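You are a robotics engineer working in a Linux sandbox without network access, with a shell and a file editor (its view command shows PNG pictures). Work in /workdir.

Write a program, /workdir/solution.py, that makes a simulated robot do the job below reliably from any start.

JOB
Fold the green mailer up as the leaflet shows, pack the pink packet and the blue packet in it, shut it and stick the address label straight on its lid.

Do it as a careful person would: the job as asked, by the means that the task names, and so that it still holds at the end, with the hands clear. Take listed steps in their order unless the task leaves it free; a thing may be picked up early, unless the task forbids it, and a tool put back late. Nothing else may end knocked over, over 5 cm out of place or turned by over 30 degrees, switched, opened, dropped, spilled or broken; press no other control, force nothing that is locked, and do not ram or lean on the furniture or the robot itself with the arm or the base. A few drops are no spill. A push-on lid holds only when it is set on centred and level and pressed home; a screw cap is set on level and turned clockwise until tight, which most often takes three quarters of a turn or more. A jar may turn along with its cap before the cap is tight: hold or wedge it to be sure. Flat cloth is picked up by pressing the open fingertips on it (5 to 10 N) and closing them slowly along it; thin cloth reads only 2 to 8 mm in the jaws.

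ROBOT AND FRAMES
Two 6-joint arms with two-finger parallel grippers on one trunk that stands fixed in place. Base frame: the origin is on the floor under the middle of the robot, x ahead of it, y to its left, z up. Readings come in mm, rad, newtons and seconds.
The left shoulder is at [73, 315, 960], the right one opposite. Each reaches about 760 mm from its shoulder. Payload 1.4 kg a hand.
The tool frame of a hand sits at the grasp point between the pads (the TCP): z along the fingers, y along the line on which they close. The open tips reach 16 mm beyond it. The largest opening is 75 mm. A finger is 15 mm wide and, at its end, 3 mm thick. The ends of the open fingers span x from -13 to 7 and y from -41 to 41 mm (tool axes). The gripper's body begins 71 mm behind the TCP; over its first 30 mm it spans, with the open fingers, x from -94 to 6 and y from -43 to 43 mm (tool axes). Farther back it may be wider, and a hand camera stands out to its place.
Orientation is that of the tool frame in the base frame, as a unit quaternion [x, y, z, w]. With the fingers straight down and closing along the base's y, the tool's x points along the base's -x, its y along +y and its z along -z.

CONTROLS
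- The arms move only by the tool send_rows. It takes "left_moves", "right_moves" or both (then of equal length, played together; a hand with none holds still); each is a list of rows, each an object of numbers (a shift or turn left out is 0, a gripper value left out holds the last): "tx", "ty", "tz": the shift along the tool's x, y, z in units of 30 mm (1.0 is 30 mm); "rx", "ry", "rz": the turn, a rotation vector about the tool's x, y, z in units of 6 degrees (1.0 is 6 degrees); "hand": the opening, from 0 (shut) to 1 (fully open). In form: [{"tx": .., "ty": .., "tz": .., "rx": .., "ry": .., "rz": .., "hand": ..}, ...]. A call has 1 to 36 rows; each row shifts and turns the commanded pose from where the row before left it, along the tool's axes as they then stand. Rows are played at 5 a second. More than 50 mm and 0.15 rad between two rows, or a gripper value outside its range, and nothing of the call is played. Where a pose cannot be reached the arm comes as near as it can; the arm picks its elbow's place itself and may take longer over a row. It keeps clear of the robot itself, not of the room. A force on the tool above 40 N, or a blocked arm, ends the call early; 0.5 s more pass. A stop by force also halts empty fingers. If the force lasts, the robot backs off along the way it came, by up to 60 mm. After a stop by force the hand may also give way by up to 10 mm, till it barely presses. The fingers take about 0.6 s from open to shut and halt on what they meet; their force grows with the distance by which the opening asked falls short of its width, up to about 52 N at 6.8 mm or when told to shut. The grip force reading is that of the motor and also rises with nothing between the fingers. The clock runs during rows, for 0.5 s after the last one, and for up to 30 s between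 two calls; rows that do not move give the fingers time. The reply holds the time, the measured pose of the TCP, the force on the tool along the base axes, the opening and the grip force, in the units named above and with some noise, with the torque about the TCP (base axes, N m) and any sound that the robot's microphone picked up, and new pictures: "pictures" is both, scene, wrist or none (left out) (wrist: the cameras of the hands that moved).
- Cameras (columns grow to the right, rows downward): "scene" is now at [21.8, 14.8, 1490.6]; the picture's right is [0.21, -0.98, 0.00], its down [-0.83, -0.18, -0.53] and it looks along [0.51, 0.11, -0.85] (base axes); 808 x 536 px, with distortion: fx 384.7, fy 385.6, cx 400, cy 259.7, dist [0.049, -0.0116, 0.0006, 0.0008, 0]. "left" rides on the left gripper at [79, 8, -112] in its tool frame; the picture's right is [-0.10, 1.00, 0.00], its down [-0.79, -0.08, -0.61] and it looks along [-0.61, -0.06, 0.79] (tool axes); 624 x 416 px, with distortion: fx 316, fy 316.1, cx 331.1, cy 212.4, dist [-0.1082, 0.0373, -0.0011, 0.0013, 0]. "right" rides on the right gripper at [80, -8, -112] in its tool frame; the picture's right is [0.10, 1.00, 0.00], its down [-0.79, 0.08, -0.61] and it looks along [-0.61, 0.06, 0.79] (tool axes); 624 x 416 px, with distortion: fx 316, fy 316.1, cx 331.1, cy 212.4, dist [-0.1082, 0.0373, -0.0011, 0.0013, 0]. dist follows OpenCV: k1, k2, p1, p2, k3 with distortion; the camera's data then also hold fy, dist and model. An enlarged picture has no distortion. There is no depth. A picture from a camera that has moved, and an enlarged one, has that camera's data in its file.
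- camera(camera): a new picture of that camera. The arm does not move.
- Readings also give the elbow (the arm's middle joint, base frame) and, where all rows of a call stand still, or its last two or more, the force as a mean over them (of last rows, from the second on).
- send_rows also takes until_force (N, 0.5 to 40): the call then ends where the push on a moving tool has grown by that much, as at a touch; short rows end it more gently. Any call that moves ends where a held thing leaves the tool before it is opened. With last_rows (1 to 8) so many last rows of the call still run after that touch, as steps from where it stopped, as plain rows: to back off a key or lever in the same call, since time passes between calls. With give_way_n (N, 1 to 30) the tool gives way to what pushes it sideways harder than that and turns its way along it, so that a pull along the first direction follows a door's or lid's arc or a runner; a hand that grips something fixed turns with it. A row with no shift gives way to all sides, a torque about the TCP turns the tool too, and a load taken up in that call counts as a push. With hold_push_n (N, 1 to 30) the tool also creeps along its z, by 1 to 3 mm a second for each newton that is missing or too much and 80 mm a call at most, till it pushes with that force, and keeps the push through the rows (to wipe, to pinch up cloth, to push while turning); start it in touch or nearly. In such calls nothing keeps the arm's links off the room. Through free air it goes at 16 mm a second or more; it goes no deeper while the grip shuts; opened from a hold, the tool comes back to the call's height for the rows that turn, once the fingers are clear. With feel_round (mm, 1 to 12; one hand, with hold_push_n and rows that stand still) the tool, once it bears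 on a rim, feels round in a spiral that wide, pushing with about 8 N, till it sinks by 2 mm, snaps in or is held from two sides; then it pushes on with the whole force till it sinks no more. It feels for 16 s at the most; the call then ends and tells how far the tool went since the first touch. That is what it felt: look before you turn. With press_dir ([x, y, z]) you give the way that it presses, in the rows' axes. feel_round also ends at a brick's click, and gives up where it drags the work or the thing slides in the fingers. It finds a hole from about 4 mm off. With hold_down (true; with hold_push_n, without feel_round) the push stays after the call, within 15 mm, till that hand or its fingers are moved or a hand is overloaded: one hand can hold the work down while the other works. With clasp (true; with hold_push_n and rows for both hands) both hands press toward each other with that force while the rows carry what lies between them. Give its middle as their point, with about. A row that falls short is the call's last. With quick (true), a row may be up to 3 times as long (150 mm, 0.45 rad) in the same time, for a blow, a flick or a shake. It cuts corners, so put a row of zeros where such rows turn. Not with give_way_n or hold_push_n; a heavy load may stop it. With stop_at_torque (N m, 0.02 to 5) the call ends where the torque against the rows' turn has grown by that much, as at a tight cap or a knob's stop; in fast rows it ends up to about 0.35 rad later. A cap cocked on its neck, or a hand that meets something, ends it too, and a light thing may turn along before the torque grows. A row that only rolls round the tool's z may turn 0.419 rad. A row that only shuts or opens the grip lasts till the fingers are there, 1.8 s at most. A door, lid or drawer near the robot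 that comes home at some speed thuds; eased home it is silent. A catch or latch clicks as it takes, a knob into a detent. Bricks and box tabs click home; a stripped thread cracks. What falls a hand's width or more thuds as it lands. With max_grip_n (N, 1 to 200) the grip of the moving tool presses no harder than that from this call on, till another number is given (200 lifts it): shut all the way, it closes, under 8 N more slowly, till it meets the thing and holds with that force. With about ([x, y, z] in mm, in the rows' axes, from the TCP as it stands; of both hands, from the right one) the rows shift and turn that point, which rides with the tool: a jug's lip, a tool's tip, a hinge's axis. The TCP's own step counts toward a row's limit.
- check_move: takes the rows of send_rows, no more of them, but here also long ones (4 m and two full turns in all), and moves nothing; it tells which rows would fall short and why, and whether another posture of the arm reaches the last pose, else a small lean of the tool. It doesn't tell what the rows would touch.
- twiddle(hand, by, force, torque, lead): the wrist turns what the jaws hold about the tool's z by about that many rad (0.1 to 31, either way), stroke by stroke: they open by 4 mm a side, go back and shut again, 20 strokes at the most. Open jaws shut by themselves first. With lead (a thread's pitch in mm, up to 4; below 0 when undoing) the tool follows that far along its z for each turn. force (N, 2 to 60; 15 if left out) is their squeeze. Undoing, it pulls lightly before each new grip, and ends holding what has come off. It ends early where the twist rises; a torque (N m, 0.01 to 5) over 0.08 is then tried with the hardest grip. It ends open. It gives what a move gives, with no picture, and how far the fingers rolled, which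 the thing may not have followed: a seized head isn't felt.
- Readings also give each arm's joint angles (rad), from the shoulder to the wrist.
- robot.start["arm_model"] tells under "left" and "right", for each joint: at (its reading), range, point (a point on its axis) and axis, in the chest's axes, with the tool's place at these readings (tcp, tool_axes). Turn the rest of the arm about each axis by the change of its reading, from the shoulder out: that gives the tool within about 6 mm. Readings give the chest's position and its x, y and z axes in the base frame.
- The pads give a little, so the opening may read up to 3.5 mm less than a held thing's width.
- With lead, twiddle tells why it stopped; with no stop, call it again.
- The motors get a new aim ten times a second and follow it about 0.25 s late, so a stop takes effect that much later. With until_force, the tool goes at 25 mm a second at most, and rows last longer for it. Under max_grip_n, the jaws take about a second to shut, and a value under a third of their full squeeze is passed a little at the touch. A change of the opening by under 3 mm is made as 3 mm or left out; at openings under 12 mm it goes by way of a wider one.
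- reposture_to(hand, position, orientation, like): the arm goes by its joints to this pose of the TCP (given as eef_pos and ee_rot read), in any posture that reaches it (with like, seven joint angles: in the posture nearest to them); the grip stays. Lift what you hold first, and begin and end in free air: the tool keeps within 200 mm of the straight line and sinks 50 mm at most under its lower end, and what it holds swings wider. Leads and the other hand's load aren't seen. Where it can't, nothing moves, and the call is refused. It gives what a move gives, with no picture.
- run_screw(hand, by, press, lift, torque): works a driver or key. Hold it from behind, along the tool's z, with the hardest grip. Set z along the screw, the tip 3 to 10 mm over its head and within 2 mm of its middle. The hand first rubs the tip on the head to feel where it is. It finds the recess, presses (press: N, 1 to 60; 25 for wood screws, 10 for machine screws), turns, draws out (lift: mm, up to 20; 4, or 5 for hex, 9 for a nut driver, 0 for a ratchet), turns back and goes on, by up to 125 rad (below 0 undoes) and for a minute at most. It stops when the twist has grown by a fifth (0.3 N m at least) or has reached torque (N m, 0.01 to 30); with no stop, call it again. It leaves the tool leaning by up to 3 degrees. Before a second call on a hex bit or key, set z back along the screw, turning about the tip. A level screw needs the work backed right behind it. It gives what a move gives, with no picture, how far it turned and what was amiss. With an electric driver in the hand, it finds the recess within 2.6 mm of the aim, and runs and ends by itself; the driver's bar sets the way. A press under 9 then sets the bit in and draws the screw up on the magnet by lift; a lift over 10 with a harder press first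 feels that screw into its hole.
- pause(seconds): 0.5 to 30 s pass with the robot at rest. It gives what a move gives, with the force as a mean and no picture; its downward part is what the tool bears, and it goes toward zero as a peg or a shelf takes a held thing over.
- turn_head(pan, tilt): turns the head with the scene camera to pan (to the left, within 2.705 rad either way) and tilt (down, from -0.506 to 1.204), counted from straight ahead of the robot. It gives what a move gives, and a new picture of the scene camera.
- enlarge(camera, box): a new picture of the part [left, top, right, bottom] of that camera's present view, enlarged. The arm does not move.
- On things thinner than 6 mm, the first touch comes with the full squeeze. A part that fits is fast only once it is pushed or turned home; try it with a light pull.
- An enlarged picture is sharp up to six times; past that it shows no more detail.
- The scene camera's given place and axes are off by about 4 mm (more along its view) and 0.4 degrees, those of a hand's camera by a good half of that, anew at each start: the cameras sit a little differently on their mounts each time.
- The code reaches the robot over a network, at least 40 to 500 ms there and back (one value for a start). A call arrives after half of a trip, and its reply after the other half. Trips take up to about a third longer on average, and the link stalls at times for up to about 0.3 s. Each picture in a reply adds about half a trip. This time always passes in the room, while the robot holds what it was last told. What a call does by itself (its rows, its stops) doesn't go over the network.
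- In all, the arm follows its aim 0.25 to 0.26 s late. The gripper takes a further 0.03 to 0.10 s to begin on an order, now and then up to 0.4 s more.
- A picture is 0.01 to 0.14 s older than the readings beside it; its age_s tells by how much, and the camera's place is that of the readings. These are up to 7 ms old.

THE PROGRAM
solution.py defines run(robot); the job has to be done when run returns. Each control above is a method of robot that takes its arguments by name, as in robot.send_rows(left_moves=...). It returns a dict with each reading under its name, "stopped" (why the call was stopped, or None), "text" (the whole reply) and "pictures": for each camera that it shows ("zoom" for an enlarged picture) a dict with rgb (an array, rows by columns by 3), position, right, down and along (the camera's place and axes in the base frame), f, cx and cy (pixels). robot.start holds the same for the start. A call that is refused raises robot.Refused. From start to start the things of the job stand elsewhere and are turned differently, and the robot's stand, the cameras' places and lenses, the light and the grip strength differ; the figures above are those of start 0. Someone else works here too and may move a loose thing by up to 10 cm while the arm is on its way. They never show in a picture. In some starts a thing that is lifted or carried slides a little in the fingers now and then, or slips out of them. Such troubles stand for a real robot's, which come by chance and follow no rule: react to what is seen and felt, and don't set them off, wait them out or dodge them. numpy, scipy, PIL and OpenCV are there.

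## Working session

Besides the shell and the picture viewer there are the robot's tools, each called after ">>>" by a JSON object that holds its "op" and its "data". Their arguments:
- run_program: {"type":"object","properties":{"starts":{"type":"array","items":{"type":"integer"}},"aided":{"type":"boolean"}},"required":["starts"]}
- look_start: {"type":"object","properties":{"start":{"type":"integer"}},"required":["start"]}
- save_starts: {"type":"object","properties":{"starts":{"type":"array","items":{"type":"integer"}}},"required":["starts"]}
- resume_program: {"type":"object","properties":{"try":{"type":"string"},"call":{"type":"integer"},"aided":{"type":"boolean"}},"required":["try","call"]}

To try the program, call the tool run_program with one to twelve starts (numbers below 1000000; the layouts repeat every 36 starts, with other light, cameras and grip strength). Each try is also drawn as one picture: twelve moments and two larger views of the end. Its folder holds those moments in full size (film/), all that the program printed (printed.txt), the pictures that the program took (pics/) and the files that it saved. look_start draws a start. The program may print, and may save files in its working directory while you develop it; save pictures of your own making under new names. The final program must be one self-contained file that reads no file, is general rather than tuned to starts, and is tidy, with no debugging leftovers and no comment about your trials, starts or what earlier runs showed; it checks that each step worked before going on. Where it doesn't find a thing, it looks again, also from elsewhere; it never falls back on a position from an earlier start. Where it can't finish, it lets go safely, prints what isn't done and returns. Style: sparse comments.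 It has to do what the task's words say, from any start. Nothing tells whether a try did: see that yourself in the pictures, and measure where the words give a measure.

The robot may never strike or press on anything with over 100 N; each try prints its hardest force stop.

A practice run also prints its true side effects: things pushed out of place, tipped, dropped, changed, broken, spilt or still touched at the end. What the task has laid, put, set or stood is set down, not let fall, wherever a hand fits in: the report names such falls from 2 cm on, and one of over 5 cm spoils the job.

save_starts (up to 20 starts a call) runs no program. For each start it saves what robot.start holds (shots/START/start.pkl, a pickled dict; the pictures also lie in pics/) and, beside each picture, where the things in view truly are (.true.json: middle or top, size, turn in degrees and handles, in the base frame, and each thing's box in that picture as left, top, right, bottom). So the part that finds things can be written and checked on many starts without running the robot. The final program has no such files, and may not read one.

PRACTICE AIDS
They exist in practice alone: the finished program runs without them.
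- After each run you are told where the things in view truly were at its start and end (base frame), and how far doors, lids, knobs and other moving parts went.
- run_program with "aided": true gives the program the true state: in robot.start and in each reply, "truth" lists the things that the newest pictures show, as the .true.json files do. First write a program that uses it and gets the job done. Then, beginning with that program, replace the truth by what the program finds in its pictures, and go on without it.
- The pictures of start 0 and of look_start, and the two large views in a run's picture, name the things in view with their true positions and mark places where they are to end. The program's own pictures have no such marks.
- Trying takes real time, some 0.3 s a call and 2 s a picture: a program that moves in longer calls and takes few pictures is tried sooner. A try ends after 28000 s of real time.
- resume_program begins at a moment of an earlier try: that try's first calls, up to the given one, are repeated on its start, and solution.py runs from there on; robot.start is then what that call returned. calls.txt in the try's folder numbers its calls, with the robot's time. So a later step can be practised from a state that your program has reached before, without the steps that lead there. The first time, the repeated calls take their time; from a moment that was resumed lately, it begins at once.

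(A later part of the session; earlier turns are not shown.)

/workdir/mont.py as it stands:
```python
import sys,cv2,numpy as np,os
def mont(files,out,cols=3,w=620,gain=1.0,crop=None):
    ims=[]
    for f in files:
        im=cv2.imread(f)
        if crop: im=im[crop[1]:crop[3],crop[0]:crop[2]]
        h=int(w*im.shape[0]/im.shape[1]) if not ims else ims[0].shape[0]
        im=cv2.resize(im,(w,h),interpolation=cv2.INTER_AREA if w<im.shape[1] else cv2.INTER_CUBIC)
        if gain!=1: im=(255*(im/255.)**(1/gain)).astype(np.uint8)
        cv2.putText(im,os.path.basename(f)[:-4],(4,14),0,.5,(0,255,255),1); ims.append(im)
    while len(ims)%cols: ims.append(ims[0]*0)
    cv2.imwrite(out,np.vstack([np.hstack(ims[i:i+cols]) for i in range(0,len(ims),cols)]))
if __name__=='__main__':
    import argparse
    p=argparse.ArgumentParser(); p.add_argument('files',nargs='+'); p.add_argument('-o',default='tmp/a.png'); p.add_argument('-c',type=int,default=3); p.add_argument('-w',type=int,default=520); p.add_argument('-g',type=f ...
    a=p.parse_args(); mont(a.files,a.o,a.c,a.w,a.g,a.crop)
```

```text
truly, at the start (base frame, mm): green mailer middle [414.0, -119.0, 742.0], turned 53.0 degrees; pink packet middle [300.0, 194.0, 749.0], turned 147.0 degrees; green mailer inside top [411.0, -117.0, 743.0], turned 53.0 degrees; blue packet middle [453.0, 172.0, 749.0], turned -168.0 degrees; address label middle [555.0, -394.0, 815.0], turned -60.0 degrees; green mailer left outer wall middle [341.0, -215.0, 742.0], turned to 0.0 degrees (shut 90.0, open 0.0); green mailer left wall top middle [320.0, -243.0, 742.0], turned to -0.0 degrees (shut 90.0, open 0.0); green mailer tuck flap middle [203.0, 41.0, 741.0], turned to 0.0 degrees (shut 90.0, open 0.0); green mailer lid middle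 [271.0, -11.0, 742.0], turned to 0.0 degrees (shut 90.0, open 0.0); green mailer right lid wing middle [331.0, 70.0, 742.0], turned to -0.0 degrees (shut 90.0, open 0.0); green mailer left back ear middle [276.0, -154.0, 742.0], turned to -0.0 degrees (shut 90.0, open 0.0); green mailer left inner wall middle [299.0, -270.0, 742.0], turned to -0.0 degrees (shut 90.0, open 0.0); green mailer left front ear middle [417.0, -262.0, 742.0], turned to 0.0 degrees (shut 90.0, open 0.0); green mailer back wall middle [342.0, -64.0, 742.0], turned to -0.0 degrees (shut 90.0, open 0.0); green mailer right back ear middle [410.0, 23.0, 742.0], turned to -0.0 degrees (shut 90.0, open 0.0); green mailer front wall middle [486.0, -174.0, 742.0], turned to -0.0 degrees (shut 90.0, open 0.0)
truly, at the end (base frame, mm): green mailer middle [371.0, -204.0, 741.0], turned -78.0 degrees; blue packet middle [371.0, -179.0, 752.0], turned -168.0 degrees; address label middle [373.0, -217.0, 804.0], turned -78.0 degrees; green mailer right wall top middle [389.0, -287.0, 805.0], turned to 90.4 degrees (shut 90.0, open 0.0); green mailer right front ear middle [357.0, -294.0, 772.0], turned to 89.5 degrees (shut 90.0, open 0.0); green mailer right outer wall middle [390.0, -291.0, 773.0], turned to 89.6 degrees (shut 90.0, open 0.0); green mailer right lid wing middle [388.0, -277.0, 779.0], turned to 95.6 degrees (shut 90.0, open 0.0); green mailer right inner wall middle [388.0, -284.0, 773.0], turned to 89.0 degrees (shut 90.0, open 0.0); green mailer lid middle [371.0, -204.0, 802.0], turned to 91.3 degrees (shut 90.0, open 0.0); green mailer front wall middle [313.0, -217.0, 773.0], turned to 89.4 degrees (shut 90.0, open 0.0); green mailer tuck flap middle [316.0, -216.0, 772.0],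 turned to 88.3 degrees (shut 90.0, open 0.0); teal swab middle [483.0, -573.0, 755.0], turned 1.0 degrees; green mailer back wall middle [428.0, -192.0, 773.0], turned to 91.0 degrees (shut 90.0, open 0.0); green mailer left wall top middle [353.0, -121.0, 804.0], turned to 90.9 degrees (shut 90.0, open 0.0); teal swab middle [484.0, -598.0, 755.0], turned 1.0 degrees; green mailer left lid wing middle [356.0, -132.0, 779.0], turned to 98.2 degrees (shut 90.0, open 0.0)
truly, parts that move: green mailer left outer wall turns from 90 (shut) to 0 (open) degrees: 0 at the start, 0 to 90.4 on the way, 89.6 at the end; green mailer left wall top turns from 90 (shut) to 0 (open) degrees: -0 at the start, -0.1 to 98.3 on the way, 90.9 at the end; green mailer tuck flap turns from 90 (shut) to 0 (open) degrees: 0 at the start, 0 to 115.6 on the way, 88.3 at the end; green mailer lid turns from 90 (shut) to 0 (open) degrees: 0 at the start, -51.9 to 91.3 on the way, 91.3 at the end; green mailer right lid wing turns from 90 (shut) to 0 (open) degrees: -0 at the start, -0 to 172 on the way, 95.6 at the end; green mailer left back ear turns from 90 (shut) to 0 (open) degrees: -0 at the start, -77.1 to 141 on the way, 89.5 at the end; green mailer left inner wall turns from 90 (shut) to 0 (open) degrees: -0 at the start, -0 to 109.1 on the way, 88.4 at the end; green mailer left front ear turns from 90 (shut) to 0 (open) degrees: 0 at the start, -66.7 to 142.9 on the way, 89.5 at the end
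Could not pack the pink packet: the pink packet was moved.

start 450: the program ran to its end; ended at 2067 s after 870 calls; force stops 0; side effects: none; picture: runs/105_start450/film.png
truly, at the start (base frame, mm): green mailer middle [437.0, 10.0, 742.0], turned 1.0 degrees; pink packet middle [276.0, 454.0, 749.0], turned 28.0 degrees; green mailer inside top [437.0, 14.0, 743.0], turned 1.0 degrees; blue packet middle [403.0, 393.0, 749.0], turned 63.0 degrees; address label middle [455.0, -195.0, 815.0], turned -95.0 degrees; green mailer left lid wing middle [334.0, 189.0, 742.0], turned to -0.0 degrees (shut 90.0, open 0.0); green mailer tuck flap middle [433.0, 275.0, 741.0], turned to 0.0 degrees (shut 90.0, open 0.0); green mailer lid middle [434.0, 190.0, 742.0], turned to -0.0 degrees (shut 90.0, open 0.0); teal swab middle [481.0, -401.0, 755.0], turned 6.0 degrees; teal swab middle [483.0, -426.0, 755.0], turned 6.0 degrees; green mailer left back ear middle [324.0, 98.0, 742.0], turned to -0.0 degrees (shut 90.0, open 0.0); oil stained swab middle [486.0, -450.0, 755.0], turned 6.0 degrees; teal swab middle [488.0, -475.0, 755.0], turned 6.0 degrees; swab rest middle [488.0, -475.0, 747.0], turned -84.0 degrees; teal swab middle [491.0, -500.0, 755.0], turned 6.0 degrees; green mailer back wall middle [435.0, 101.0, 742.0], turned to -0.0 degrees (shut 90.0, open 0.0)
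truly, at the end (base frame, mm): green mailer middle [386.0, -36.0, 741.0], turned -78.0 degrees; blue packet middle [387.0, -5.0, 752.0], turned 10.0 degrees; address label middle [390.0, -54.0, 804.0], turned -78.0 degrees; teal swab middle [481.0, -401.0, 755.0], turned 6.0 degrees; teal swab middle [483.0, -426.0, 755.0], turned 6.0 degrees; oil stained swab middle [486.0, -450.0, 755.0], turned 6.0 degrees; teal swab middle [488.0, -475.0, 755.0], turned 6.0 degrees; teal swab middle [491.0, -500.0, 755.0], turned 6.0 degrees; swab rest middle [488.0, -475.0, 747.0], turned -84.0 degrees; teal swab middle [493.0, -525.0, 755.0], turned 6.0 degrees; teal swab middle [495.0, -550.0, 755.0], turned 6.0 degrees; green mailer right wall top middle [404.0, -119.0, 804.0], turned to 90.8 degrees (shut 90.0, open 0.0); label feeder middle [492.0, -199.0, 777.0], turned -95.0 degrees; mailer leaflet middle [640.0, 457.0, 873.0], turned -85.0 degrees; green mailer right front ear middle [372.0, -126.0, 772.0], turned to 89.5 degrees (shut 90.0, open 0.0); green mailer right outer wall middle [405.0, -123.0, 773.0], turned to 89.6 degrees (shut 90.0, open 0.0)
truly, parts that move: green mailer left lid wing turns from 90 (shut) to 0 (open) degrees: -0 at the start, -0.7 to 138.9 on the way, 97.9 at the end; green mailer tuck flap turns from 90 (shut) to 0 (open) degrees: 0 at the start, 0 to 115.6 on the way, 88.3 at the end; green mailer lid turns from 90 (shut) to 0 (open) degrees: -0 at the start, -50.9 to 91.3 on the way, 91.3 at the end; green mailer left back ear turns from 90 (shut) to 0 (open) degrees: -0 at the start, -74.4 to 142.2 on the way, 89.5 at the end; green mailer back wall turns from 90 (shut) to 0 (open) degrees: -0 at the start, -0 to 161.1 on the way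, 91 at the end; green mailer left front ear turns from 90 (shut) to 0 (open) degrees: -0 at the start, -70.5 to 145 on the way, 89.5 at the end; travel case clasp turns from 0 (shut) to 80 (open) degrees: 70 at the start, 70 to 70 on the way, 70 at the end; green mailer left outer wall turns from 90 (shut) to 0 (open) degrees: -0 at the start, -0 to 90.4 on the way, 89.6 at the end
Could not pack the pink packet: there is no room to carry the pink packet.

start 452: the program ran to its end; ended at 1562 s after 797 calls; force stops 1, the hardest at 40 N; side effects: none; picture: runs/105_start452/film.png
truly, at the start (base frame, mm): green mailer middle [292.0, 103.0, 742.0], turned -93.0 degrees; pink packet middle [502.0, 311.0, 749.0], turned -19.0 degrees; green mailer inside top [296.0, 103.0, 743.0], turned -93.0 degrees; blue packet middle [245.0, 272.0, 752.0], turned -2.0 degrees; address label middle [327.0, -263.0, 815.0], turned -113.0 degrees; green mailer left wall top middle [300.0, 258.0, 741.0], turned to 0.0 degrees (shut 90.0, open 0.0); green mailer left outer wall middle [299.0, 223.0, 741.0], turned to -0.0 degrees (shut 90.0, open 0.0); green mailer left inner wall middle [302.0, 292.0, 741.0], turned to 0.0 degrees (shut 90.0, open 0.0); green mailer left back ear middle [387.0, 210.0, 742.0], turned to 0.0 degrees (shut 90.0, open 0.0); green mailer left front ear middle [209.0, 219.0, 741.0], turned to -0.0 degrees (shut 90.0, open 0.0); green mailer right outer wall middle [286.0, -16.0, 741.0], turned to -0.0 degrees (shut 90.0, open 0.0); green mailer right wall top middle [284.0, -51.0, 741.0], turned to 0.0 degrees (shut 90.0, open 0.0); green mailer right inner wall middle [282.0, -86.0, 741.0], turned to 0.0 degrees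 (shut 90.0, open 0.0); green mailer right front ear middle [197.0, -3.0, 741.0], turned to -0.0 degrees (shut 90.0, open 0.0); green mailer right back ear middle [375.0, -12.0, 742.0], turned to -0.0 degrees (shut 90.0, open 0.0); green mailer back wall middle [383.0, 99.0, 742.0], turned to -0.0 degrees (shut 90.0, open 0.0)
truly, at the end (base frame, mm): green mailer middle [385.0, -71.0, 741.0], turned -79.0 degrees; blue packet middle [389.0, -43.0, 752.0], turned 10.0 degrees; address label middle [390.0, -93.0, 804.0], turned -78.0 degrees; label feeder middle [361.0, -277.0, 777.0], turned -113.0 degrees; teal swab middle [462.0, -447.0, 755.0], turned 2.0 degrees; teal swab middle [463.0, -472.0, 755.0], turned 2.0 degrees; oil stained swab middle [464.0, -497.0, 755.0], turned 2.0 degrees; teal swab middle [464.0, -522.0, 755.0], turned 2.0 degrees; teal swab middle [465.0, -547.0, 755.0], turned 2.0 degrees; swab rest middle [464.0, -522.0, 747.0], turned -88.0 degrees; teal swab middle [466.0, -572.0, 755.0], turned 2.0 degrees; green mailer right wall top middle [402.0, -155.0, 804.0], turned to 90.6 degrees (shut 90.0, open 0.0); teal swab middle [466.0, -597.0, 755.0], turned 2.0 degrees; green mailer right front ear middle [370.0, -161.0, 772.0], turned to 89.5 degrees (shut 90.0, open 0.0); green mailer right outer wall middle [403.0, -158.0, 773.0], turned to 89.6 degrees (shut 90.0, open 0.0); green mailer right inner wall middle [401.0, -151.0, 773.0], turned to 88.8 degrees (shut 90.0, open 0.0)
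truly, parts that move: green mailer left wall top turns from 90 (shut) to 0 (open) degrees: 0 at the start, 0 to 98.3 on the way, 91 at the end; green mailer left outer wall turns from 90 (shut) to 0 (open) degrees: -0 at the start, -0 to 90.4 on the way, 89.6 at the end; green mailer left inner wall turns from 90 (shut) to 0 (open) degrees: 0 at the start, 0 to 111.3 on the way, 88.3 at the end; green mailer left back ear turns from 90 (shut) to 0 (open) degrees: 0 at the start, -73.2 to 143.9 on the way, 89.5 at the end; green mailer left front ear turns from 90 (shut) to 0 (open) degrees: -0 at the start, -72.5 to 141.8 on the way, 89.5 at the end; green mailer right outer wall turns from 90 (shut) to 0 (open) degrees: -0 at the start, -0 to 90.4 on the way, 89.6 at the end; green mailer right wall top turns from 90 (shut) to 0 (open) degrees: 0 at the start, -0.1 to 97.7 on the way, 90.6 at the end; green mailer right inner wall turns from 90 (shut) to 0 (open) degrees: 0 at the start, 0 to 111.1 on the way, 88.8 at the end
Could not pack the pink packet: the pink packet was moved.

start 453: the program ran to its end; ended at 1624 s after 813 calls; force stops 0; side effects: none; picture: runs/105_start453/film.png
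truly, at the start (base frame, mm): green mailer middle [555.0, -184.0, 742.0], turned 38.0 degrees; pink packet middle [433.0, 166.0, 749.0], turned -124.0 degrees; green mailer inside top [552.0, -181.0, 743.0], turned 38.0 degrees; blue packet middle [454.0, 323.0, 749.0], turned 146.0 degrees; address label middle [636.0, -414.0, 815.0], turned -119.0 degrees; green mailer tuck flap middle [393.0, 25.0, 741.0], turned to 0.0 degrees (shut 90.0, open 0.0); green mailer lid middle [445.0, -43.0, 742.0], turned to -0.0 degrees (shut 90.0, open 0.0); green mailer left lid wing middle [365.0, -104.0, 742.0], turned to -0.0 degrees (shut 90.0, open 0.0); green mailer right lid wing middle [524.0, 19.0, 742.0], turned to -0.0 degrees (shut 90.0, open 0.0); green mailer left inner wall middle [405.0, -300.0, 742.0], turned to -0.0 degrees (shut 90.0, open 0.0); green mailer back wall middle [499.0, -113.0, 742.0], turned to -0.0 degrees (shut 90.0, open 0.0); green mailer left wall top middle [432.0, -279.0, 742.0], turned to -0.0 degrees (shut 90.0, open 0.0); green mailer left back ear middle [412.0, -182.0, 742.0], turned to -0.0 degrees (shut 90.0, open 0.0); green mailer right back ear middle [588.0, -46.0, 742.0], turned to -0.0 degrees (shut 90.0, open 0.0); teal swab middle [529.0, -596.0, 755.0], turned 3.0 degrees; teal swab middle [530.0, -621.0, 755.0], turned 3.0 degrees
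truly, at the end (base frame, mm): green mailer middle [372.0, -99.0, 741.0], turned -85.0 degrees; blue packet middle [378.0, -71.0, 752.0], turned -176.0 degrees; address label middle [369.0, -118.0, 804.0], turned -86.0 degrees; green mailer right wall top middle [379.0, -184.0, 804.0], turned to 90.6 degrees (shut 90.0, open 0.0); green mailer right front ear middle [346.0, -186.0, 772.0], turned to 89.5 degrees (shut 90.0, open 0.0); green mailer right outer wall middle [380.0, -187.0, 773.0], turned to 89.6 degrees (shut 90.0, open 0.0); green mailer right lid wing middle [379.0, -174.0, 779.0], turned to 93.8 degrees (shut 90.0, open 0.0); green mailer right inner wall middle [379.0, -180.0, 773.0], turned to 88.8 degrees (shut 90.0, open 0.0); green mailer right back ear middle [411.0, -181.0, 771.0], turned to 89.5 degrees (shut 90.0, open 0.0); green mailer lid middle [372.0, -99.0, 802.0], turned to 91.2 degrees (shut 90.0, open 0.0); green mailer front wall middle [313.0, -104.0, 773.0], turned to 89.3 degrees (shut 90.0, open 0.0); green mailer tuck flap middle [316.0, -104.0, 772.0], turned to 88.3 degrees (shut 90.0, open 0.0); teal swab middle [529.0, -596.0, 755.0], turned 3.0 degrees; teal swab middle [530.0, -621.0, 755.0], turned 3.0 degrees; oil stained swab middle [532.0, -646.0, 755.0], turned 3.0 degrees
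truly, parts that move: green mailer tuck flap turns from 90 (shut) to 0 (open) degrees: 0 at the start, 0 to 115.6 on the way, 88.3 at the end; green mailer lid turns from 90 (shut) to 0 (open) degrees: -0 at the start, -49.5 to 91.3 on the way, 91.2 at the end; green mailer left lid wing turns from 90 (shut) to 0 (open) degrees: -0 at the start, -1.2 to 138.1 on the way, 98.3 at the end; green mailer right lid wing turns from 90 (shut) to 0 (open) degrees: -0 at the start, -0 to 172 on the way, 93.8 at the end; green mailer left inner wall turns from 90 (shut) to 0 (open) degrees: -0 at the start, -0 to 107 on the way, 88 at the end; green mailer back wall turns from 90 (shut) to 0 (open) degrees: -0 at the start, -0 to 162.1 on the way, 91.1 at the end; green mailer left wall top turns from 90 (shut) to 0 (open) degrees: -0 at the start, -0.2 to 98.3 on the way, 91.4 at the end; green mailer left back ear turns from 90 (shut) to 0 (open) degrees: -0 at the start, -77.4 to 138.8 on the way, 89.5 at the end
```

```bash
cd /workdir; ls runs/105_start436/pics/*.png | tail -22 | tr '\n' ' '; ls runs/105_start434/pics/*.png | tail -42 | tr '\n' ' '; ls runs/105_start434/film; sed -n 1,136p src/sight.py
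```

```text
runs/105_start436/pics/075_zoom.png runs/105_start436/pics/076_zoom.png runs/105_start436/pics/077_zoom.png runs/105_start436/pics/078_zoom.png runs/105_start436/pics/079_zoom.png runs/105_start436/pics/080_zoom.png runs/105_start436/pics/081_zoom.png runs/105_start436/pics/082_zoom.png runs/105_start436/pics/087_left.png runs/105_start436/pics/093_zoom.png runs/105_start436/pics/094_zoom.png runs/105_start436/pics/099_left.png runs/105_start436/pics/105_zoom.png runs/105_start436/pics/106_zoom.png runs/105_start436/pics/109_left.png runs/105_start436/pics/115_zoom.png runs/105_start436/pics/116_zoom.png runs/105_start436/pics/121_left.png runs/105_start436/pics/127_zoom.png runs/105_start436/pics/128_zoom.png runs/105_start436/pics/133_left.png runs/105_start436/pics/139_zoom.png runs/105_start434/pics/074_right.png runs/105_start434/pics/077_right.png runs/105_start434/pics/079_right.png runs/105_start434/pics/083_zoom.png runs/105_start434/pics/084_zoom.png runs/105_start434/pics/085_zoom.png runs/105_start434/pics/086_zoom.png runs/105_start434/pics/087_zoom.png runs/105_start434/pics/088_zoom.png runs/105_start434/pics/089_zoom.png runs/105_start434/pics/090_zoom.png runs/105_start434/pics/095_left.png runs/105_start434/pics/101_zoom.png runs/105_start434/pics/102_zoom.png runs/105_start434/pics/103_zoom.png runs/105_start434/pics/104_zoom.png runs/105_start434/pics/109_left.png runs/105_start434/pics/115_zoom.png runs/105_start434/pics/118_zoom.png runs/105_start434/pics/126_zoom.png runs/105_start434/pics/133_zoom.png runs/105_start434/pics/143_zoom.png runs/105_start434/pics/147_zoom.png runs/105_start434/pics/150_zoom.png runs/105_start434/pics/161_zoom.png runs/105_start434/pics/168_zoom.png runs/105_start434/pics/202_zoom.png runs/105_start434/pics/205_zoom.png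 runs/105_start434/pics/215_zoom.png runs/105_start434/pics/218_zoom.png runs/105_start434/pics/248_zoom.png runs/105_start434/pics/269_zoom.png runs/105_start434/pics/270_zoom.png runs/105_start434/pics/271_zoom.png runs/105_start434/pics/273_left.png runs/105_start434/pics/276_zoom.png runs/105_start434/pics/278_left.png runs/105_start434/pics/282_zoom.png runs/105_start434/pics/284_right.png runs/105_start434/pics/287_zoom.png runs/105_start434/pics/289_right.png runs/105_start434/pics/292_zoom.png 00_0s.png
01_28s.png
02_48s.png
03_76s.png
04_101s.png
05_132s.png
06_164s.png
07_204s.png
08_262s.png
09_329s.png
10_397s.png
11_492s.png
def tint(rgb, colour):
    """Above zero where a pixel has the colour."""
    r, g, b = np.moveaxis(rgb, -1, 0)
    excess, least = {"green": (g - np.maximum(r, b), 0.11), "blue": (b - np.maximum(r, g), 0.16),
                     "pink": (np.minimum((r + b) / 2 - g, r - b), 0.13)}[colour]
    return excess / ((r + g + b) / 3 + 15) - least


class Chart:
    """A level grid of points, to which pictures are mapped."""

    def __init__(self, low, high, pitch, height=TABLE):
        self.low, self.pitch, self.height = np.array(low[:2], float), pitch, height
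        x, y = np.meshgrid(*(np.arange(a, b, pitch) for a, b in zip(self.low, high)))
        self.points = np.dstack([x, y, np.full(x.shape, height)])

    def cells(self, points):
        return (np.asarray(points)[..., :2] - self.low) / self.pitch

    def shadow(self, solids, eye):
        """The cells that these convex solids hide from the eye."""
        mask = np.zeros(self.points.shape[:2], np.uint8)
        for points in solids:
            cast = eye + (points - eye) * (self.height - eye[2]) / np.minimum(points[:, 2:] - eye[2], -1)
            cv2.fillConvexPoly(mask, cv2.convexHull((8 * self.cells(cast)).astype(np.int32)), 1, shift=3)
        return mask > 0

    def patches(self, mask, least):
        """The points of each connected patch of at least that area, the largest first."""
        _, index = cv2.connectedComponents(mask.astype(np.uint8), connectivity=4)
        areas = np.bincount(index.ravel()) * self.pitch ** 2
        return [self.points[index == i, :2].astype(np.float32) for i in np.argsort(-areas) if i and areas[i] > least]


class View:
    """A picture with the pose of its camera."""

    def __init__(self, picture, correction):
        axes = Rotation.from_matrix(np.transpose([picture[axis] for axis in ("right", "down", "along")])).as_matrix()
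        self.pose = correction @ frame(axes, picture["position"])
        self.eye = self.pose[:3, 3]
        self.focus, self.centre = np.array([picture["f"], picture.get("fy", picture["f"])]), (picture["cx"], picture["cy"])
        self.lens = picture.get("dist", np.zeros(5))
        self.rgb = cv2.GaussianBlur(np.float32(picture["rgb"]), (0, 0), 0.7)

    def project(self, points):
        local = apply(inverse(self.pose), points)
        x, y = np.moveaxis(np.clip(local[..., :2] / np.maximum(local[..., 2:], 1), -1.5, 1.5), -1, 0)
        r, (k1, k2, p1, p2) = x * x + y * y, self.lens[:4]
        scale = 1 + r * (k1 + k2 * r) + 2 * (p1 * y + p2 * x)
        return np.float32(np.stack([x * scale + p2 * r, y * scale + p1 * r], -1) * self.focus + self.centre)

    def sample(self, points):
        """The colours at a grid of points; not a number where they are hidden or out of view."""
        return cv2.remap(self.rgb, self.project(points), None, cv2.INTER_LINEAR, borderValue=[np.nan] * 3)

    def covered(self, solids):
        mask = np.zeros(self.rgb.shape[:2], np.uint8)
        for points in solids:
            if ((points - self.eye) @ self.pose[:3, 2]).min() > 30:
                cv2.fillConvexPoly(mask, cv2.convexHull(self.project(points).astype(np.int32)), 1)
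        return cv2.dilate(mask, np.ones((11, 11))) > 0

    def hide(self, solids):
        self.rgb[self.covered(solids)] = np.nan

    @cached_property
    def green(self):
        return tint(self.rgb, "green") > 0

    def pixel_size(self, points):
        return (points - self.eye) @ self.pose[:3, 2] / self.focus[0]

    def edges(self, points, normals, reach):
        """How far along each normal the green ends, sought within `reach` steps, and the length of a step there."""
        pixel = np.maximum(self.pixel_size(points), 0.8)
        steps = np.arange(-reach, reach + 1.0)
        green = tint(self.sample(points[:, None] + (normals * pixel[:, None])[:, None] * steps[:, None]), "green")
        inner, outer = green[:, :-1], green[:, 1:]
        found = np.where((inner > 0) & (outer <= 0), steps[:-1] + inner / np.maximum(inner - outer, 1e-6), np.inf)
        return found[np.arange(len(found)), np.abs(found).argmin(1)] * pixel, pixel


def panel_rim(name):
    """Points round a panel, the way out at each, and whether the edge is a cut one."""
    outline = np.array(PANELS[name][3], np.float32)
    sense = np.sign(cv2.contourArea(outline, True))
    rim = [(*point, *unit([q[1] - p[1], p[0] - q[0]]) * sense)
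           for p, q in zip(outline, np.roll(outline, -1, 0)) for point in strung(p, q, 4.5)[1:-1]]
    points, out = np.hsplit(np.array(rim), 2)
    cut = [all(cv2.pointPolygonTest(np.float32(panel[3]), tuple(p), False) < 0 for panel in PANELS.values()) for p in points + out]
    return np.c_[points, np.zeros(len(rim))], np.c_[out, np.zeros(len(rim))], np.array(cut)


RIMS = {name: panel_rim(name) for name in PANELS}
BOUNDS = {name: ConvexHull(panel[3]).equations for name, panel in PANELS.items()}


def hangs_from(name, crease):
    return name is not None and (name == crease or hangs_from(PANELS[name][0], crease))


def card_solids(place, angles):
    return [apply(place @ T, [(u, v, CARD / 2) for u, v in PANELS[name][3]]) for name, T in folded(angles).items()]


def first_hit(eye, points, poses):
    """Where the ray to each point meets the card, as a share of the way to the point."""
    nearest = np.full(len(points), np.inf)
    for name, T in poses.items():
        start = apply(inverse(T), eye)
        rays = apply(inverse(T), points) - start
        share = (CARD * (start[2] > 0) - start[2]) / rays[:, 2]
        inside = ((start + share[:, None] * rays)[:, :2] @ BOUNDS[name][:, :2].T + BOUNDS[name][:, 2]).max(1) < 0.3
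        nearest = np.where(inside & (share > 0), np.minimum(nearest, share), nearest)
    return nearest


def contour(eye, place, angles):
    """Where the eye sees the green of the card end: the points, their normals and their panels' numbers."""
    poses, rows = {name: place @ T for name, T in folded(angles).items()}, []
    for number, (name, T) in enumerate(poses.items()):
        points, out, cut = RIMS[name]
        points, out = apply(T, points + CARD * UP * (apply(inverse(T), eye)[2] > 0)), out @ T[:3, :3].T
        rays = unit(points - eye)
        across = np.cross(rays, np.cross(T[:3, 2], out))
        normals = unit(across)
        facing = (normals * out).sum(1) * (np.linalg.norm(across, axis=1) > 0.5)
        brown = cut & ((rays * out).sum(1) < -0.7)
        rows.append(np.c_[points, normals * np.sign(facing)[:, None], brown, np.full(len(cut), number)][np.abs(facing) > 0.06])
    rows = np.concatenate(rows)
    behind = first_hit(eye, rows[:, :3] + 3.5 * rows[:, 3:6], poses)
    rows = rows[np.isinf(behind) | ((rows[:, 6] > 0) & (behind > 1.01))]
    return rows[:, :3], rows[:, 3:6], rows[:, 7].astype(int)
```

View /workdir/runs/105_start434/film.png

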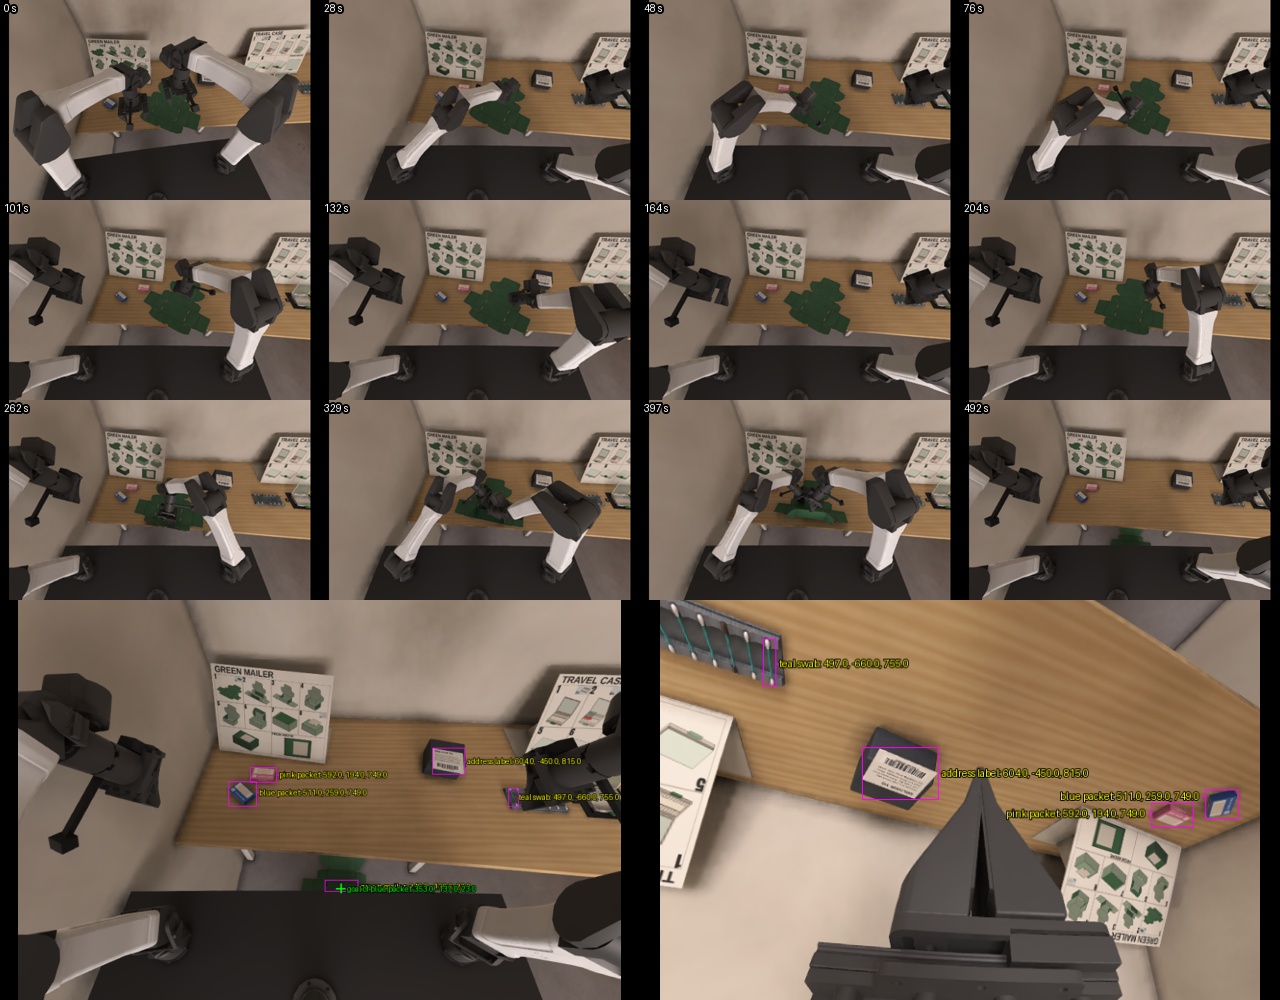

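```bash
cd /workdir && D=runs/105_start434/pics; E=runs/105_start436/pics; python3 mont.py $D/205_zoom.png $D/215_zoom.png $D/218_zoom.png $D/248_zoom.png $D/269_zoom.png $D/095_left.png $D/109_left.png $E/087_left.png $E/133_left.png -c 3 -w 620; ls runs/105_start434; sed -n 180,236p runs/105_start434/calls.txt | cut -c1-160
```

```text
calls.txt
film
film.png
pics
printed.txt
solution.py
180 371.4 s reposture_to
181 371.5 s enlarge
182 377.0 s send_rows
183 377.1 s enlarge
184 379.0 s send_rows
185 379.8 s send_rows
186 380.7 s send_rows
187 381.7 s send_rows
188 386.4 s send_rows
189 388.2 s send_rows
190 389.0 s send_rows
191 389.8 s send_rows
192 391.2 s send_rows
193 392.2 s send_rows
194 393.2 s send_rows
195 394.2 s send_rows
196 395.2 s send_rows
197 396.2 s send_rows
198 397.0 s send_rows
199 397.8 s send_rows
200 398.8 s send_rows
201 399.6 s send_rows
202 400.4 s send_rows
203 401.2 s send_rows
204 402.0 s send_rows
205 402.8 s send_rows
206 404.6 s send_rows
207 407.0 s send_rows
208 411.7 s send_rows
209 412.5 s reposture_to
210 415.7 s send_rows
211 416.5 s send_rows
212 416.6 s enlarge
213 421.4 s send_rows
214 423.7 s send_rows
215 424.5 s send_rows
216 425.4 s send_rows
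217 426.6 s send_rows
218 431.7 s send_rows
219 432.5 s send_rows
220 433.5 s send_rows
221 434.5 s send_rows
222 435.3 s send_rows
223 436.1 s reposture_to
224 438.3 s send_rows
225 439.1 s reposture_to
226 441.4 s send_rows
227 446.3 s send_rows
228 447.1 s reposture_to
229 451.0 s send_rows
230 451.8 s reposture_to
231 451.9 s enlarge
232 453.2 s enlarge
233 453.6 s enlarge
234 457.2 s send_rows
235 458.0 s send_rows
236 460.3 s send_rows
```

View /workdir/tmp/a.png

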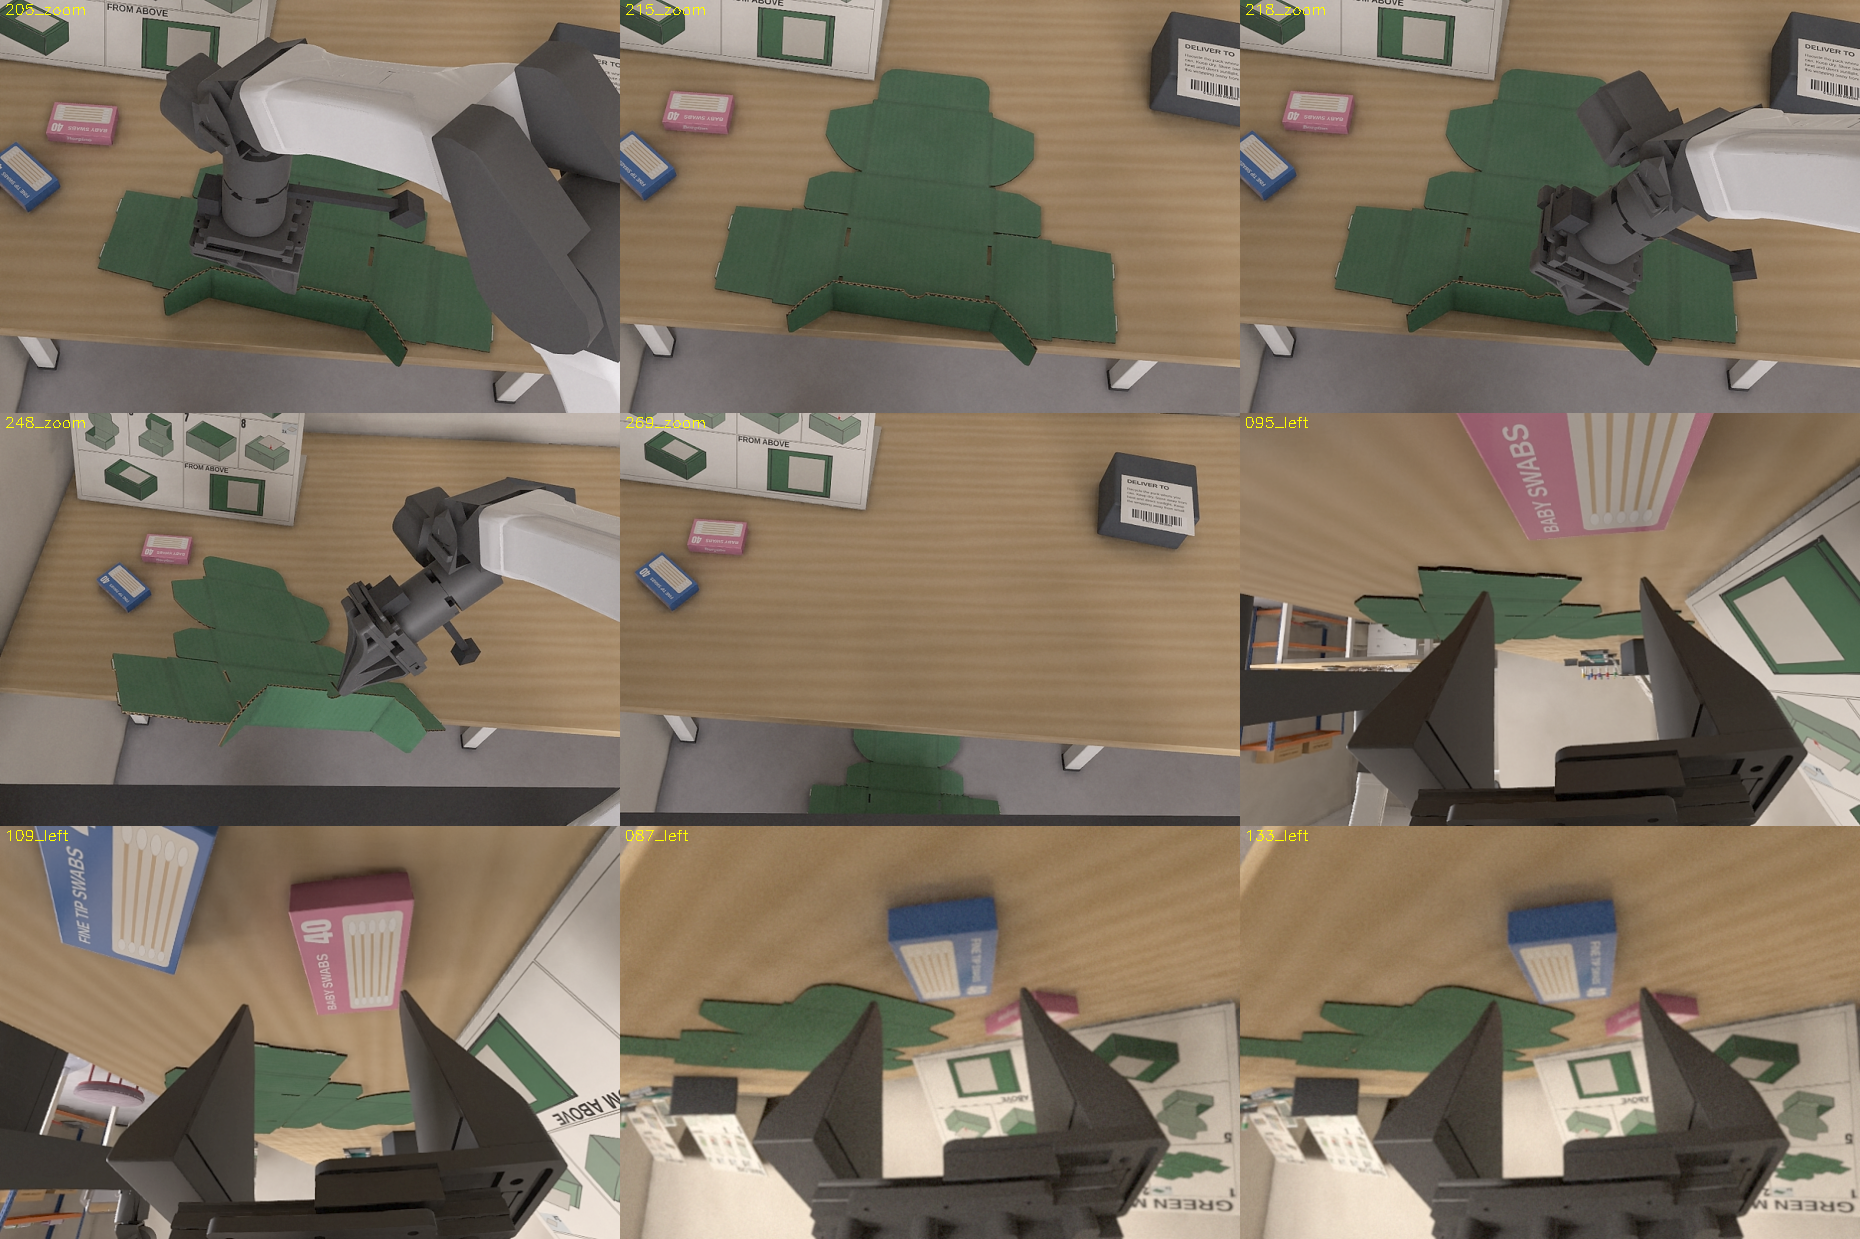

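```bash
cd /workdir && sed -n '/def resync/,$p' src/core.py; grep -n "raise the back wall" -A12 runs/{103_start362,096_start74,091_start38}/log.txt | grep -v "miss" | cut -c1-200
```

```text
    def resync(self, arm):
        arm.sent, arm.aim, arm.trim, arm.lead = arm.read.copy(), arm.q.copy(), np.zeros(6), np.zeros(6)

    def relax(self, arm):
        """Make the pose that the hand has reached its commanded one."""
        orientation, joints = Rotation.from_matrix(arm.read[:3, :3]).as_quat().tolist(), np.insert(arm.q, 2, 0).tolist()
        with suppress(self.robot.Refused):
            self.robot.reposture_to(hand=arm.name, position=arm.read[:3, 3].tolist(), orientation=orientation, like=joints)
            self.resync(arm)

    def rows(self, arm, steps):
        out = []
        for q, grip, lead in steps:
            arm.way = np.clip(arm.way + (q - arm.aim) / 0.004, -1, 1)
            arm.trim = arm.trim * np.exp(-np.abs(q - arm.aim) / 0.05)
            arm.aim, arm.lead = q, lead
            T = arm.links(q + arm.trim + LAG * arm.way + lead)[0]
            step = inverse(arm.sent) @ T
            arm.sent = T
            values = np.r_[step[:3, 3] / 30, np.degrees(rot_log(step[:3, :3])) / 6]
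            row = dict(zip(("tx", "ty", "tz", "rx", "ry", "rz"), values.tolist()))
            if grip is not None:
                row["hand"] = arm.grip = float(grip)
            out.append(row)
        return out

    def parted(self, paths, grips, leads, pace):
        """Each arm's (joints, grip, lead) row by row, with long steps cut up."""
        n = len(next(iter(paths.values())))
        steps = {a: [(a.aim, None, a.lead)] for a in paths}
        for i in range(n):
            ends = {a: (qs[i], leads[a][i] if a in leads else a.lead) for a, qs in paths.items()}
            starts = {a: steps[a][-1] for a in paths}
            sizes = [gap(a.links(starts[a][0] + starts[a][2])[0], a.links(q + lead)[0]) for a, (q, lead) in ends.items()]
            swings = [np.abs(q - starts[a][0]).max() / 0.2 for a, (q, _) in ends.items()]
            parts = math.ceil(max(1, *swings, *(max(d / 36, turn / 0.11) for d, turn in sizes)) / pace)
            for arm, (q, lead) in ends.items():
                q0, _, lead0 = starts[arm]
                grip = grips[arm][i] if np.ndim(grips.get(arm)) else grips.get(arm)
                steps[arm] += [(q0 + (q - q0) * k / parts, grip, lead0 + (lead - lead0) * k / parts)
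                               for k in range(1, parts + 1)]
        return {a: rows[1:] for a, rows in steps.items()}

    def play(self, paths, grips=None, leads=None, pace=1, **options):
        """Play joint paths of equal length, one per arm."""
        steps = self.parted(paths, grips or {}, leads or {}, pace)
        count = max(map(len, steps.values()))
        for i in range(0, count, 36):
            moves = {a.name + "_moves": self.rows(a, rows[i:i + 36]) for a, rows in steps.items()}
            reply = self.take(self.robot.send_rows(**moves, quick=pace > 1, **options))
            if reply["stopped"]:
                steps = {arm: steps.get(arm, [(arm.aim, None, arm.lead)] * count) for arm in self.arms}
                for arm in self.arms:
                    self.resync(arm)
                # Card that eases between open jaws ends a call like a lost load; the rest is played on.
                eased = re.search(r"row (\d+).*held thing", reply["text"])
                if not eased:
                    return False
                rest = {arm: list(zip(*rows[i + int(eased[1]) - 1:])) for arm, rows in steps.items()}
                return self.play(*({arm: parts[k] for arm, parts in rest.items()} for k in range(3)), pace, **options)
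            if "out of reach" in reply["text"]:
                for arm in paths:
                    self.resync(arm)
                    self.relax(arm)
                return False
        return True

    def sweep(self, arm, start, end):
        """A path that is straight in joint space, and slow at both ends."""
        distance, angle = gap(arm.links(start)[0], arm.links(end)[0])
        n = math.ceil(max(np.abs(end - start).max() / 0.1, distance / 32, angle / 0.1, 1))
        speeds = np.r_[0.35, 0.7, np.ones(n - 1), 0.6, 0.3, 0.1]
        return list(start + np.outer(np.cumsum(speeds) / speeds.sum(), end - start))

    def hold(self, arm, rows=1, grip=None, **options):
        return self.play({arm: [arm.aim] * rows}, {arm: grip}, **options)

    def settle(self, *arms, tolerance=1.0, tries=4):
        """Work the joints against their friction until the free hands stand where they were sent."""
        for _ in range(tries):
            late = [a for a in arms if gap(a.true_pose(a.q), a.goal)[0] > tolerance]
            if not late:
                break
            for arm in late:
                miss = arm.aim - arm.q
                off, way = np.abs(miss) > 0.0012, np.sign(miss)
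                further = off & (arm.way * way > 0.9)
                arm.trim = np.clip(np.where(further, arm.trim + 0.8 * miss, arm.trim * np.where(off, 0.5, 1)), -0.02, 0.02)
                arm.way = np.where(off, way, arm.way)
            if not self.play({a: [a.aim] for a in late}):
                raise Failed("a hand is blocked")


def aimed(point, z, x, at=TIP):
    """Pose with the fingers along z, the camera side toward x and the tool point `at` on point."""
    z = unit(z)
    x = unit(np.asarray(x, float) - np.dot(x, z) * z)
    R = np.column_stack([x, cross(z, x), z])
    return frame(R, np.asarray(point, float) - R @ at)
runs/103_start362/log.txt:72:== 4 raise the back wall | call 159 t 338.2 real 635 cpu 13
runs/103_start362/log.txt:73:  plan raise the back wall [-5, 29, 8, 77, 28, 16, 25, 185, 17] {}
runs/103_start362/log.txt-74-  plan break the back crease [41, 10, 110] {}
runs/103_start362/log.txt-75-  glance s041 313 13 [378, -112, 740] -95 true [380, -111, 741] -95 Lfe=-34 Rfe=-34
runs/103_start362/log.txt-82-  glance s042 281 40 [282, -76, 889] -87 true [287, -77, 888] -87 tilt 51 Lfe=-34 Rfe=-34 back=23 front=62
runs/103_start362/log.txt-83-  lid off [-2. -3. -2.]
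--
runs/096_start74/log.txt:94:== 6 raise the back wall | call 191 t 397.8 real 542 cpu 18
runs/096_start74/log.txt:95:  plan raise the back wall [-5, 29, 8, 78, 27, 18, 24, 185, 17] {}
runs/096_start74/log.txt-96-  plan break the back crease [42, 5, 98] {}
runs/096_start74/log.txt-97-  glance s053 313 16 [382, -113, 740] -95 true [381, -113, 741] -95 Lfe=-38 Rfe=-38 front=94
runs/096_start74/log.txt-104-  glance s054 282 38 [284, -79, 889] -88 true [286, -79, 888] -88 tilt 51 Lfe=-38 Rfe=-38 back=22 front=63
runs/096_start74/log.txt-105-  lid off [-2. -2. -1.]
--
runs/091_start38/log.txt:98:== 6 raise the back wall | call 185 t 367.1 real 689 cpu 18
runs/091_start38/log.txt:99:  plan raise the back wall [-4, 29, 4, 81, 26, 9, 29, 187, 14] {'left table': (6, 5), 'left joints': (6, 6)}
runs/091_start38/log.txt-100-  plan break the back crease [41, 8, 90] {}
runs/091_start38/log.txt-101-  glance s058 324 8 [380, -116, 740] -94 true [382, -112, 742] -95 Lfe=-40 Rfe=-40 front=95
runs/091_start38/log.txt-108-* s059 broken [410, -114, 791] -94 tilt 56 Lfe=-40 Lo=4 Rfe=-40 back=56 front=48 open [0.0, 2.1]
runs/091_start38/log.txt-109-* s060 lifted [285, -82, 887] -91 tilt 51 Lfe=-40 Rfe=-40 back=23 front=64 open [0.0, 2.1]
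runs/091_start38/log.txt-110-* s061 down [379, -112, 742] -95 Lfe=-40 Rfe=-40 back=82 front=83 lid=-3 open [2.2, 2.1]
```

```bash
cd /workdir && sed -n 184,204p runs/103_start362/calls.txt | tr '\n' ';'; echo; sed -n 82,92p runs/103_start362/log.txt | cut -c1-150; grep -h "held thing" runs/09[0-9]*/log.txt runs/10*/log.txt | wc -l; python3 - <<'E'
import re,glob
from collections import Counter
C=Counter()
for f in sorted(glob.glob('runs/09*/log.txt')+glob.glob('runs/10*/log.txt')):
    st=''
    for l in open(f):
        if l.startswith('=='): st=' '.join(l.split('|')[0].split()[2:])
        if 'held thing' in l: print(f[5:-8],st,l[:60])
E
cat > tmp/peek.py <<'E'
import cv2
def run(robot):
    s=robot.start
    print(s['text'][:1500])
    r=robot.enlarge(camera='scene',box=[250,120,620,400])
    for t in r['truth']: print(t['name'],t.get('centre'),t.get('yaw'),t.get('tilt'),t.get('now'))
    robot.camera(camera='left'); robot.camera(camera='right')
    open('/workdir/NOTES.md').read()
E
cp tmp/peek.py solution.py
```

```text
184 392.4 s send_rows;185 394.8 s send_rows;186 395.8 s send_rows;187 396.7 s send_rows;188 398.1 s send_rows;189 403.0 s send_rows;190 404.2 s send_rows;191 405.1 s send_rows;192 406.2 s send_rows;193 407.4 s send_rows;194 408.4 s send_rows;195 409.3 s send_rows;196 410.5 s send_rows;197 411.6 s send_rows;198 412.6 s send_rows;199 413.9 s send_rows;200 415.1 s send_rows;201 416.2 s send_rows;202 417.2 s send_rows;203 418.1 s send_rows;204 419.2 s send_rows;
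  glance s042 281 40 [282, -76, 889] -87 true [287, -77, 888] -87 tilt 51 Lfe=-34 Rfe=-34 back=23 front=62
  lid off [-2. -3. -2.]
     l miss [-8.3  0.9  0.1] F [ 3.7 -2.5 -0. ] extra [-0.8] read [ 2.1 -4.7 -0.6]
     r miss [ 3.6 -2.3  0.1] F [ 3.7 -0.  -1. ] extra [0.4] read [ 4.2 -2.4 -8.7]
     l miss [-6.2  0.8  0.7] F [ 3.7 -2.5 -0. ] extra [-1.4] read [ 3.9 -4.   1.3]
     r miss [ 3.5 -1.  -0.3] F [ 3.7 -0.  -1. ] extra [0.8] read [ 5.1 -0.5 -3.3]
     l miss [-2.2  0.8  0.6] F [ 3.7 -2.5 -0. ] extra [-1.6] read [ 3.1 -2.4  0.7]
     r miss [-1.8 -1.4 -0.4] F [ 3.7 -0.  -1. ] extra [0.6] read [ 5.4 -1.   1.5]
     l miss [1.5 0.2 0.8] F [ 5.7 -1.1  0. ] extra [-1.5] read [ 6.6 -0.1 -0.9]
     r miss [-6.3 -1.1 -1.2] F [ 5.2 -0.  -1. ] extra [-0.1] read [1.2 0.6 2.8]
     l miss [1.2 0.2 0.5] F [ 5.7 -1.1  0. ] extra [-1.4] read [ 4.5 -1.4 -1.1]
28
090_start27 lock the right side !! 1167.4 stopped in row 2 (right hand): the held thing left
090_start28 tuck the lid in !! 1473.0 stopped in row 1 (right hand): the held thing left
090_start28 tuck the lid in !! 1474.2 stopped in row 1 (right hand): the held thing left
090_start31 tuck the lid in !! 1435.6 stopped in row 1 (right hand): the held thing left
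090_start33 raise the front wall !! 415.6 stopped in row 4 (right hand): the held thing left 
091_start65 tuck the lid in !! 1534.5 stopped in row 4 (right hand): the held thing left
091_start66 tuck the lid in !! 1548.0 stopped in row 4 (right hand): the held thing left
092_start40 pack the blue packet !! 1116.0 stopped in row 7 (left hand): the held thing left 
092_start50 tuck the lid in !! 1622.0 stopped in row 1 (right hand): the held thing left
092_start50 tuck the lid in !! 1625.0 stopped in row 5 (right hand): the held thing left
092_start67 pack the pink packet !! 1231.5 stopped in row 11 (left hand): the held thing left
095_start60 lay the blank out !! 130.2 stopped in row 1 (left hand): the held thing left t
097_start98 tuck the lid in !! 1412.4 stopped in row 1 (right hand): the held thing left
100_start112 tuck the lid in !! 1756.9 stopped in row 3 (right hand): the held thing left
100_start121 tuck the lid in !! 1660.2 stopped in row 1 (right hand): the held thing left
102_start115 tuck the lid in !! 1488.2 stopped in row 5 (right hand): the held thing left
102_start382 lock the left side !! 1405.0 stopped in row 2 (left hand): the held thing left 
102_start383 lock the right side !! 1037.4 stopped in row 2 (right hand): the held thing left
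102_start387 lock the right side !! 1248.3 stopped in row 1 (right hand): the held thing left
102_start389 lock the right side !! 1002.3 stopped in row 2 (right hand): the held thing left
102_start391 lock the right side !! 1040.8 stopped in row 2 (right hand): the held thing left
103_start367 raise the back wall !! 505.8 stopped in row 2 (right hand): the held thing left 
103_start385 lock the right side !! 912.8 stopped in row 1 (right hand): the held thing left 
103_start387 lock the right side !! 1223.1 stopped in row 2 (right hand): the held thing left
103_start388 lock the left side !! 1089.7 stopped in row 1 (left hand): the held thing left 
103_start395 lock the right side !! 940.4 stopped in row 2 (right hand): the held thing left 
104_start1028 lock the left side !! 1091.3 stopped in row 2 (left hand): the held thing left 
104_start426 tuck the lid in !! 1664.0 stopped in row 6 (right hand): the held thing left
```

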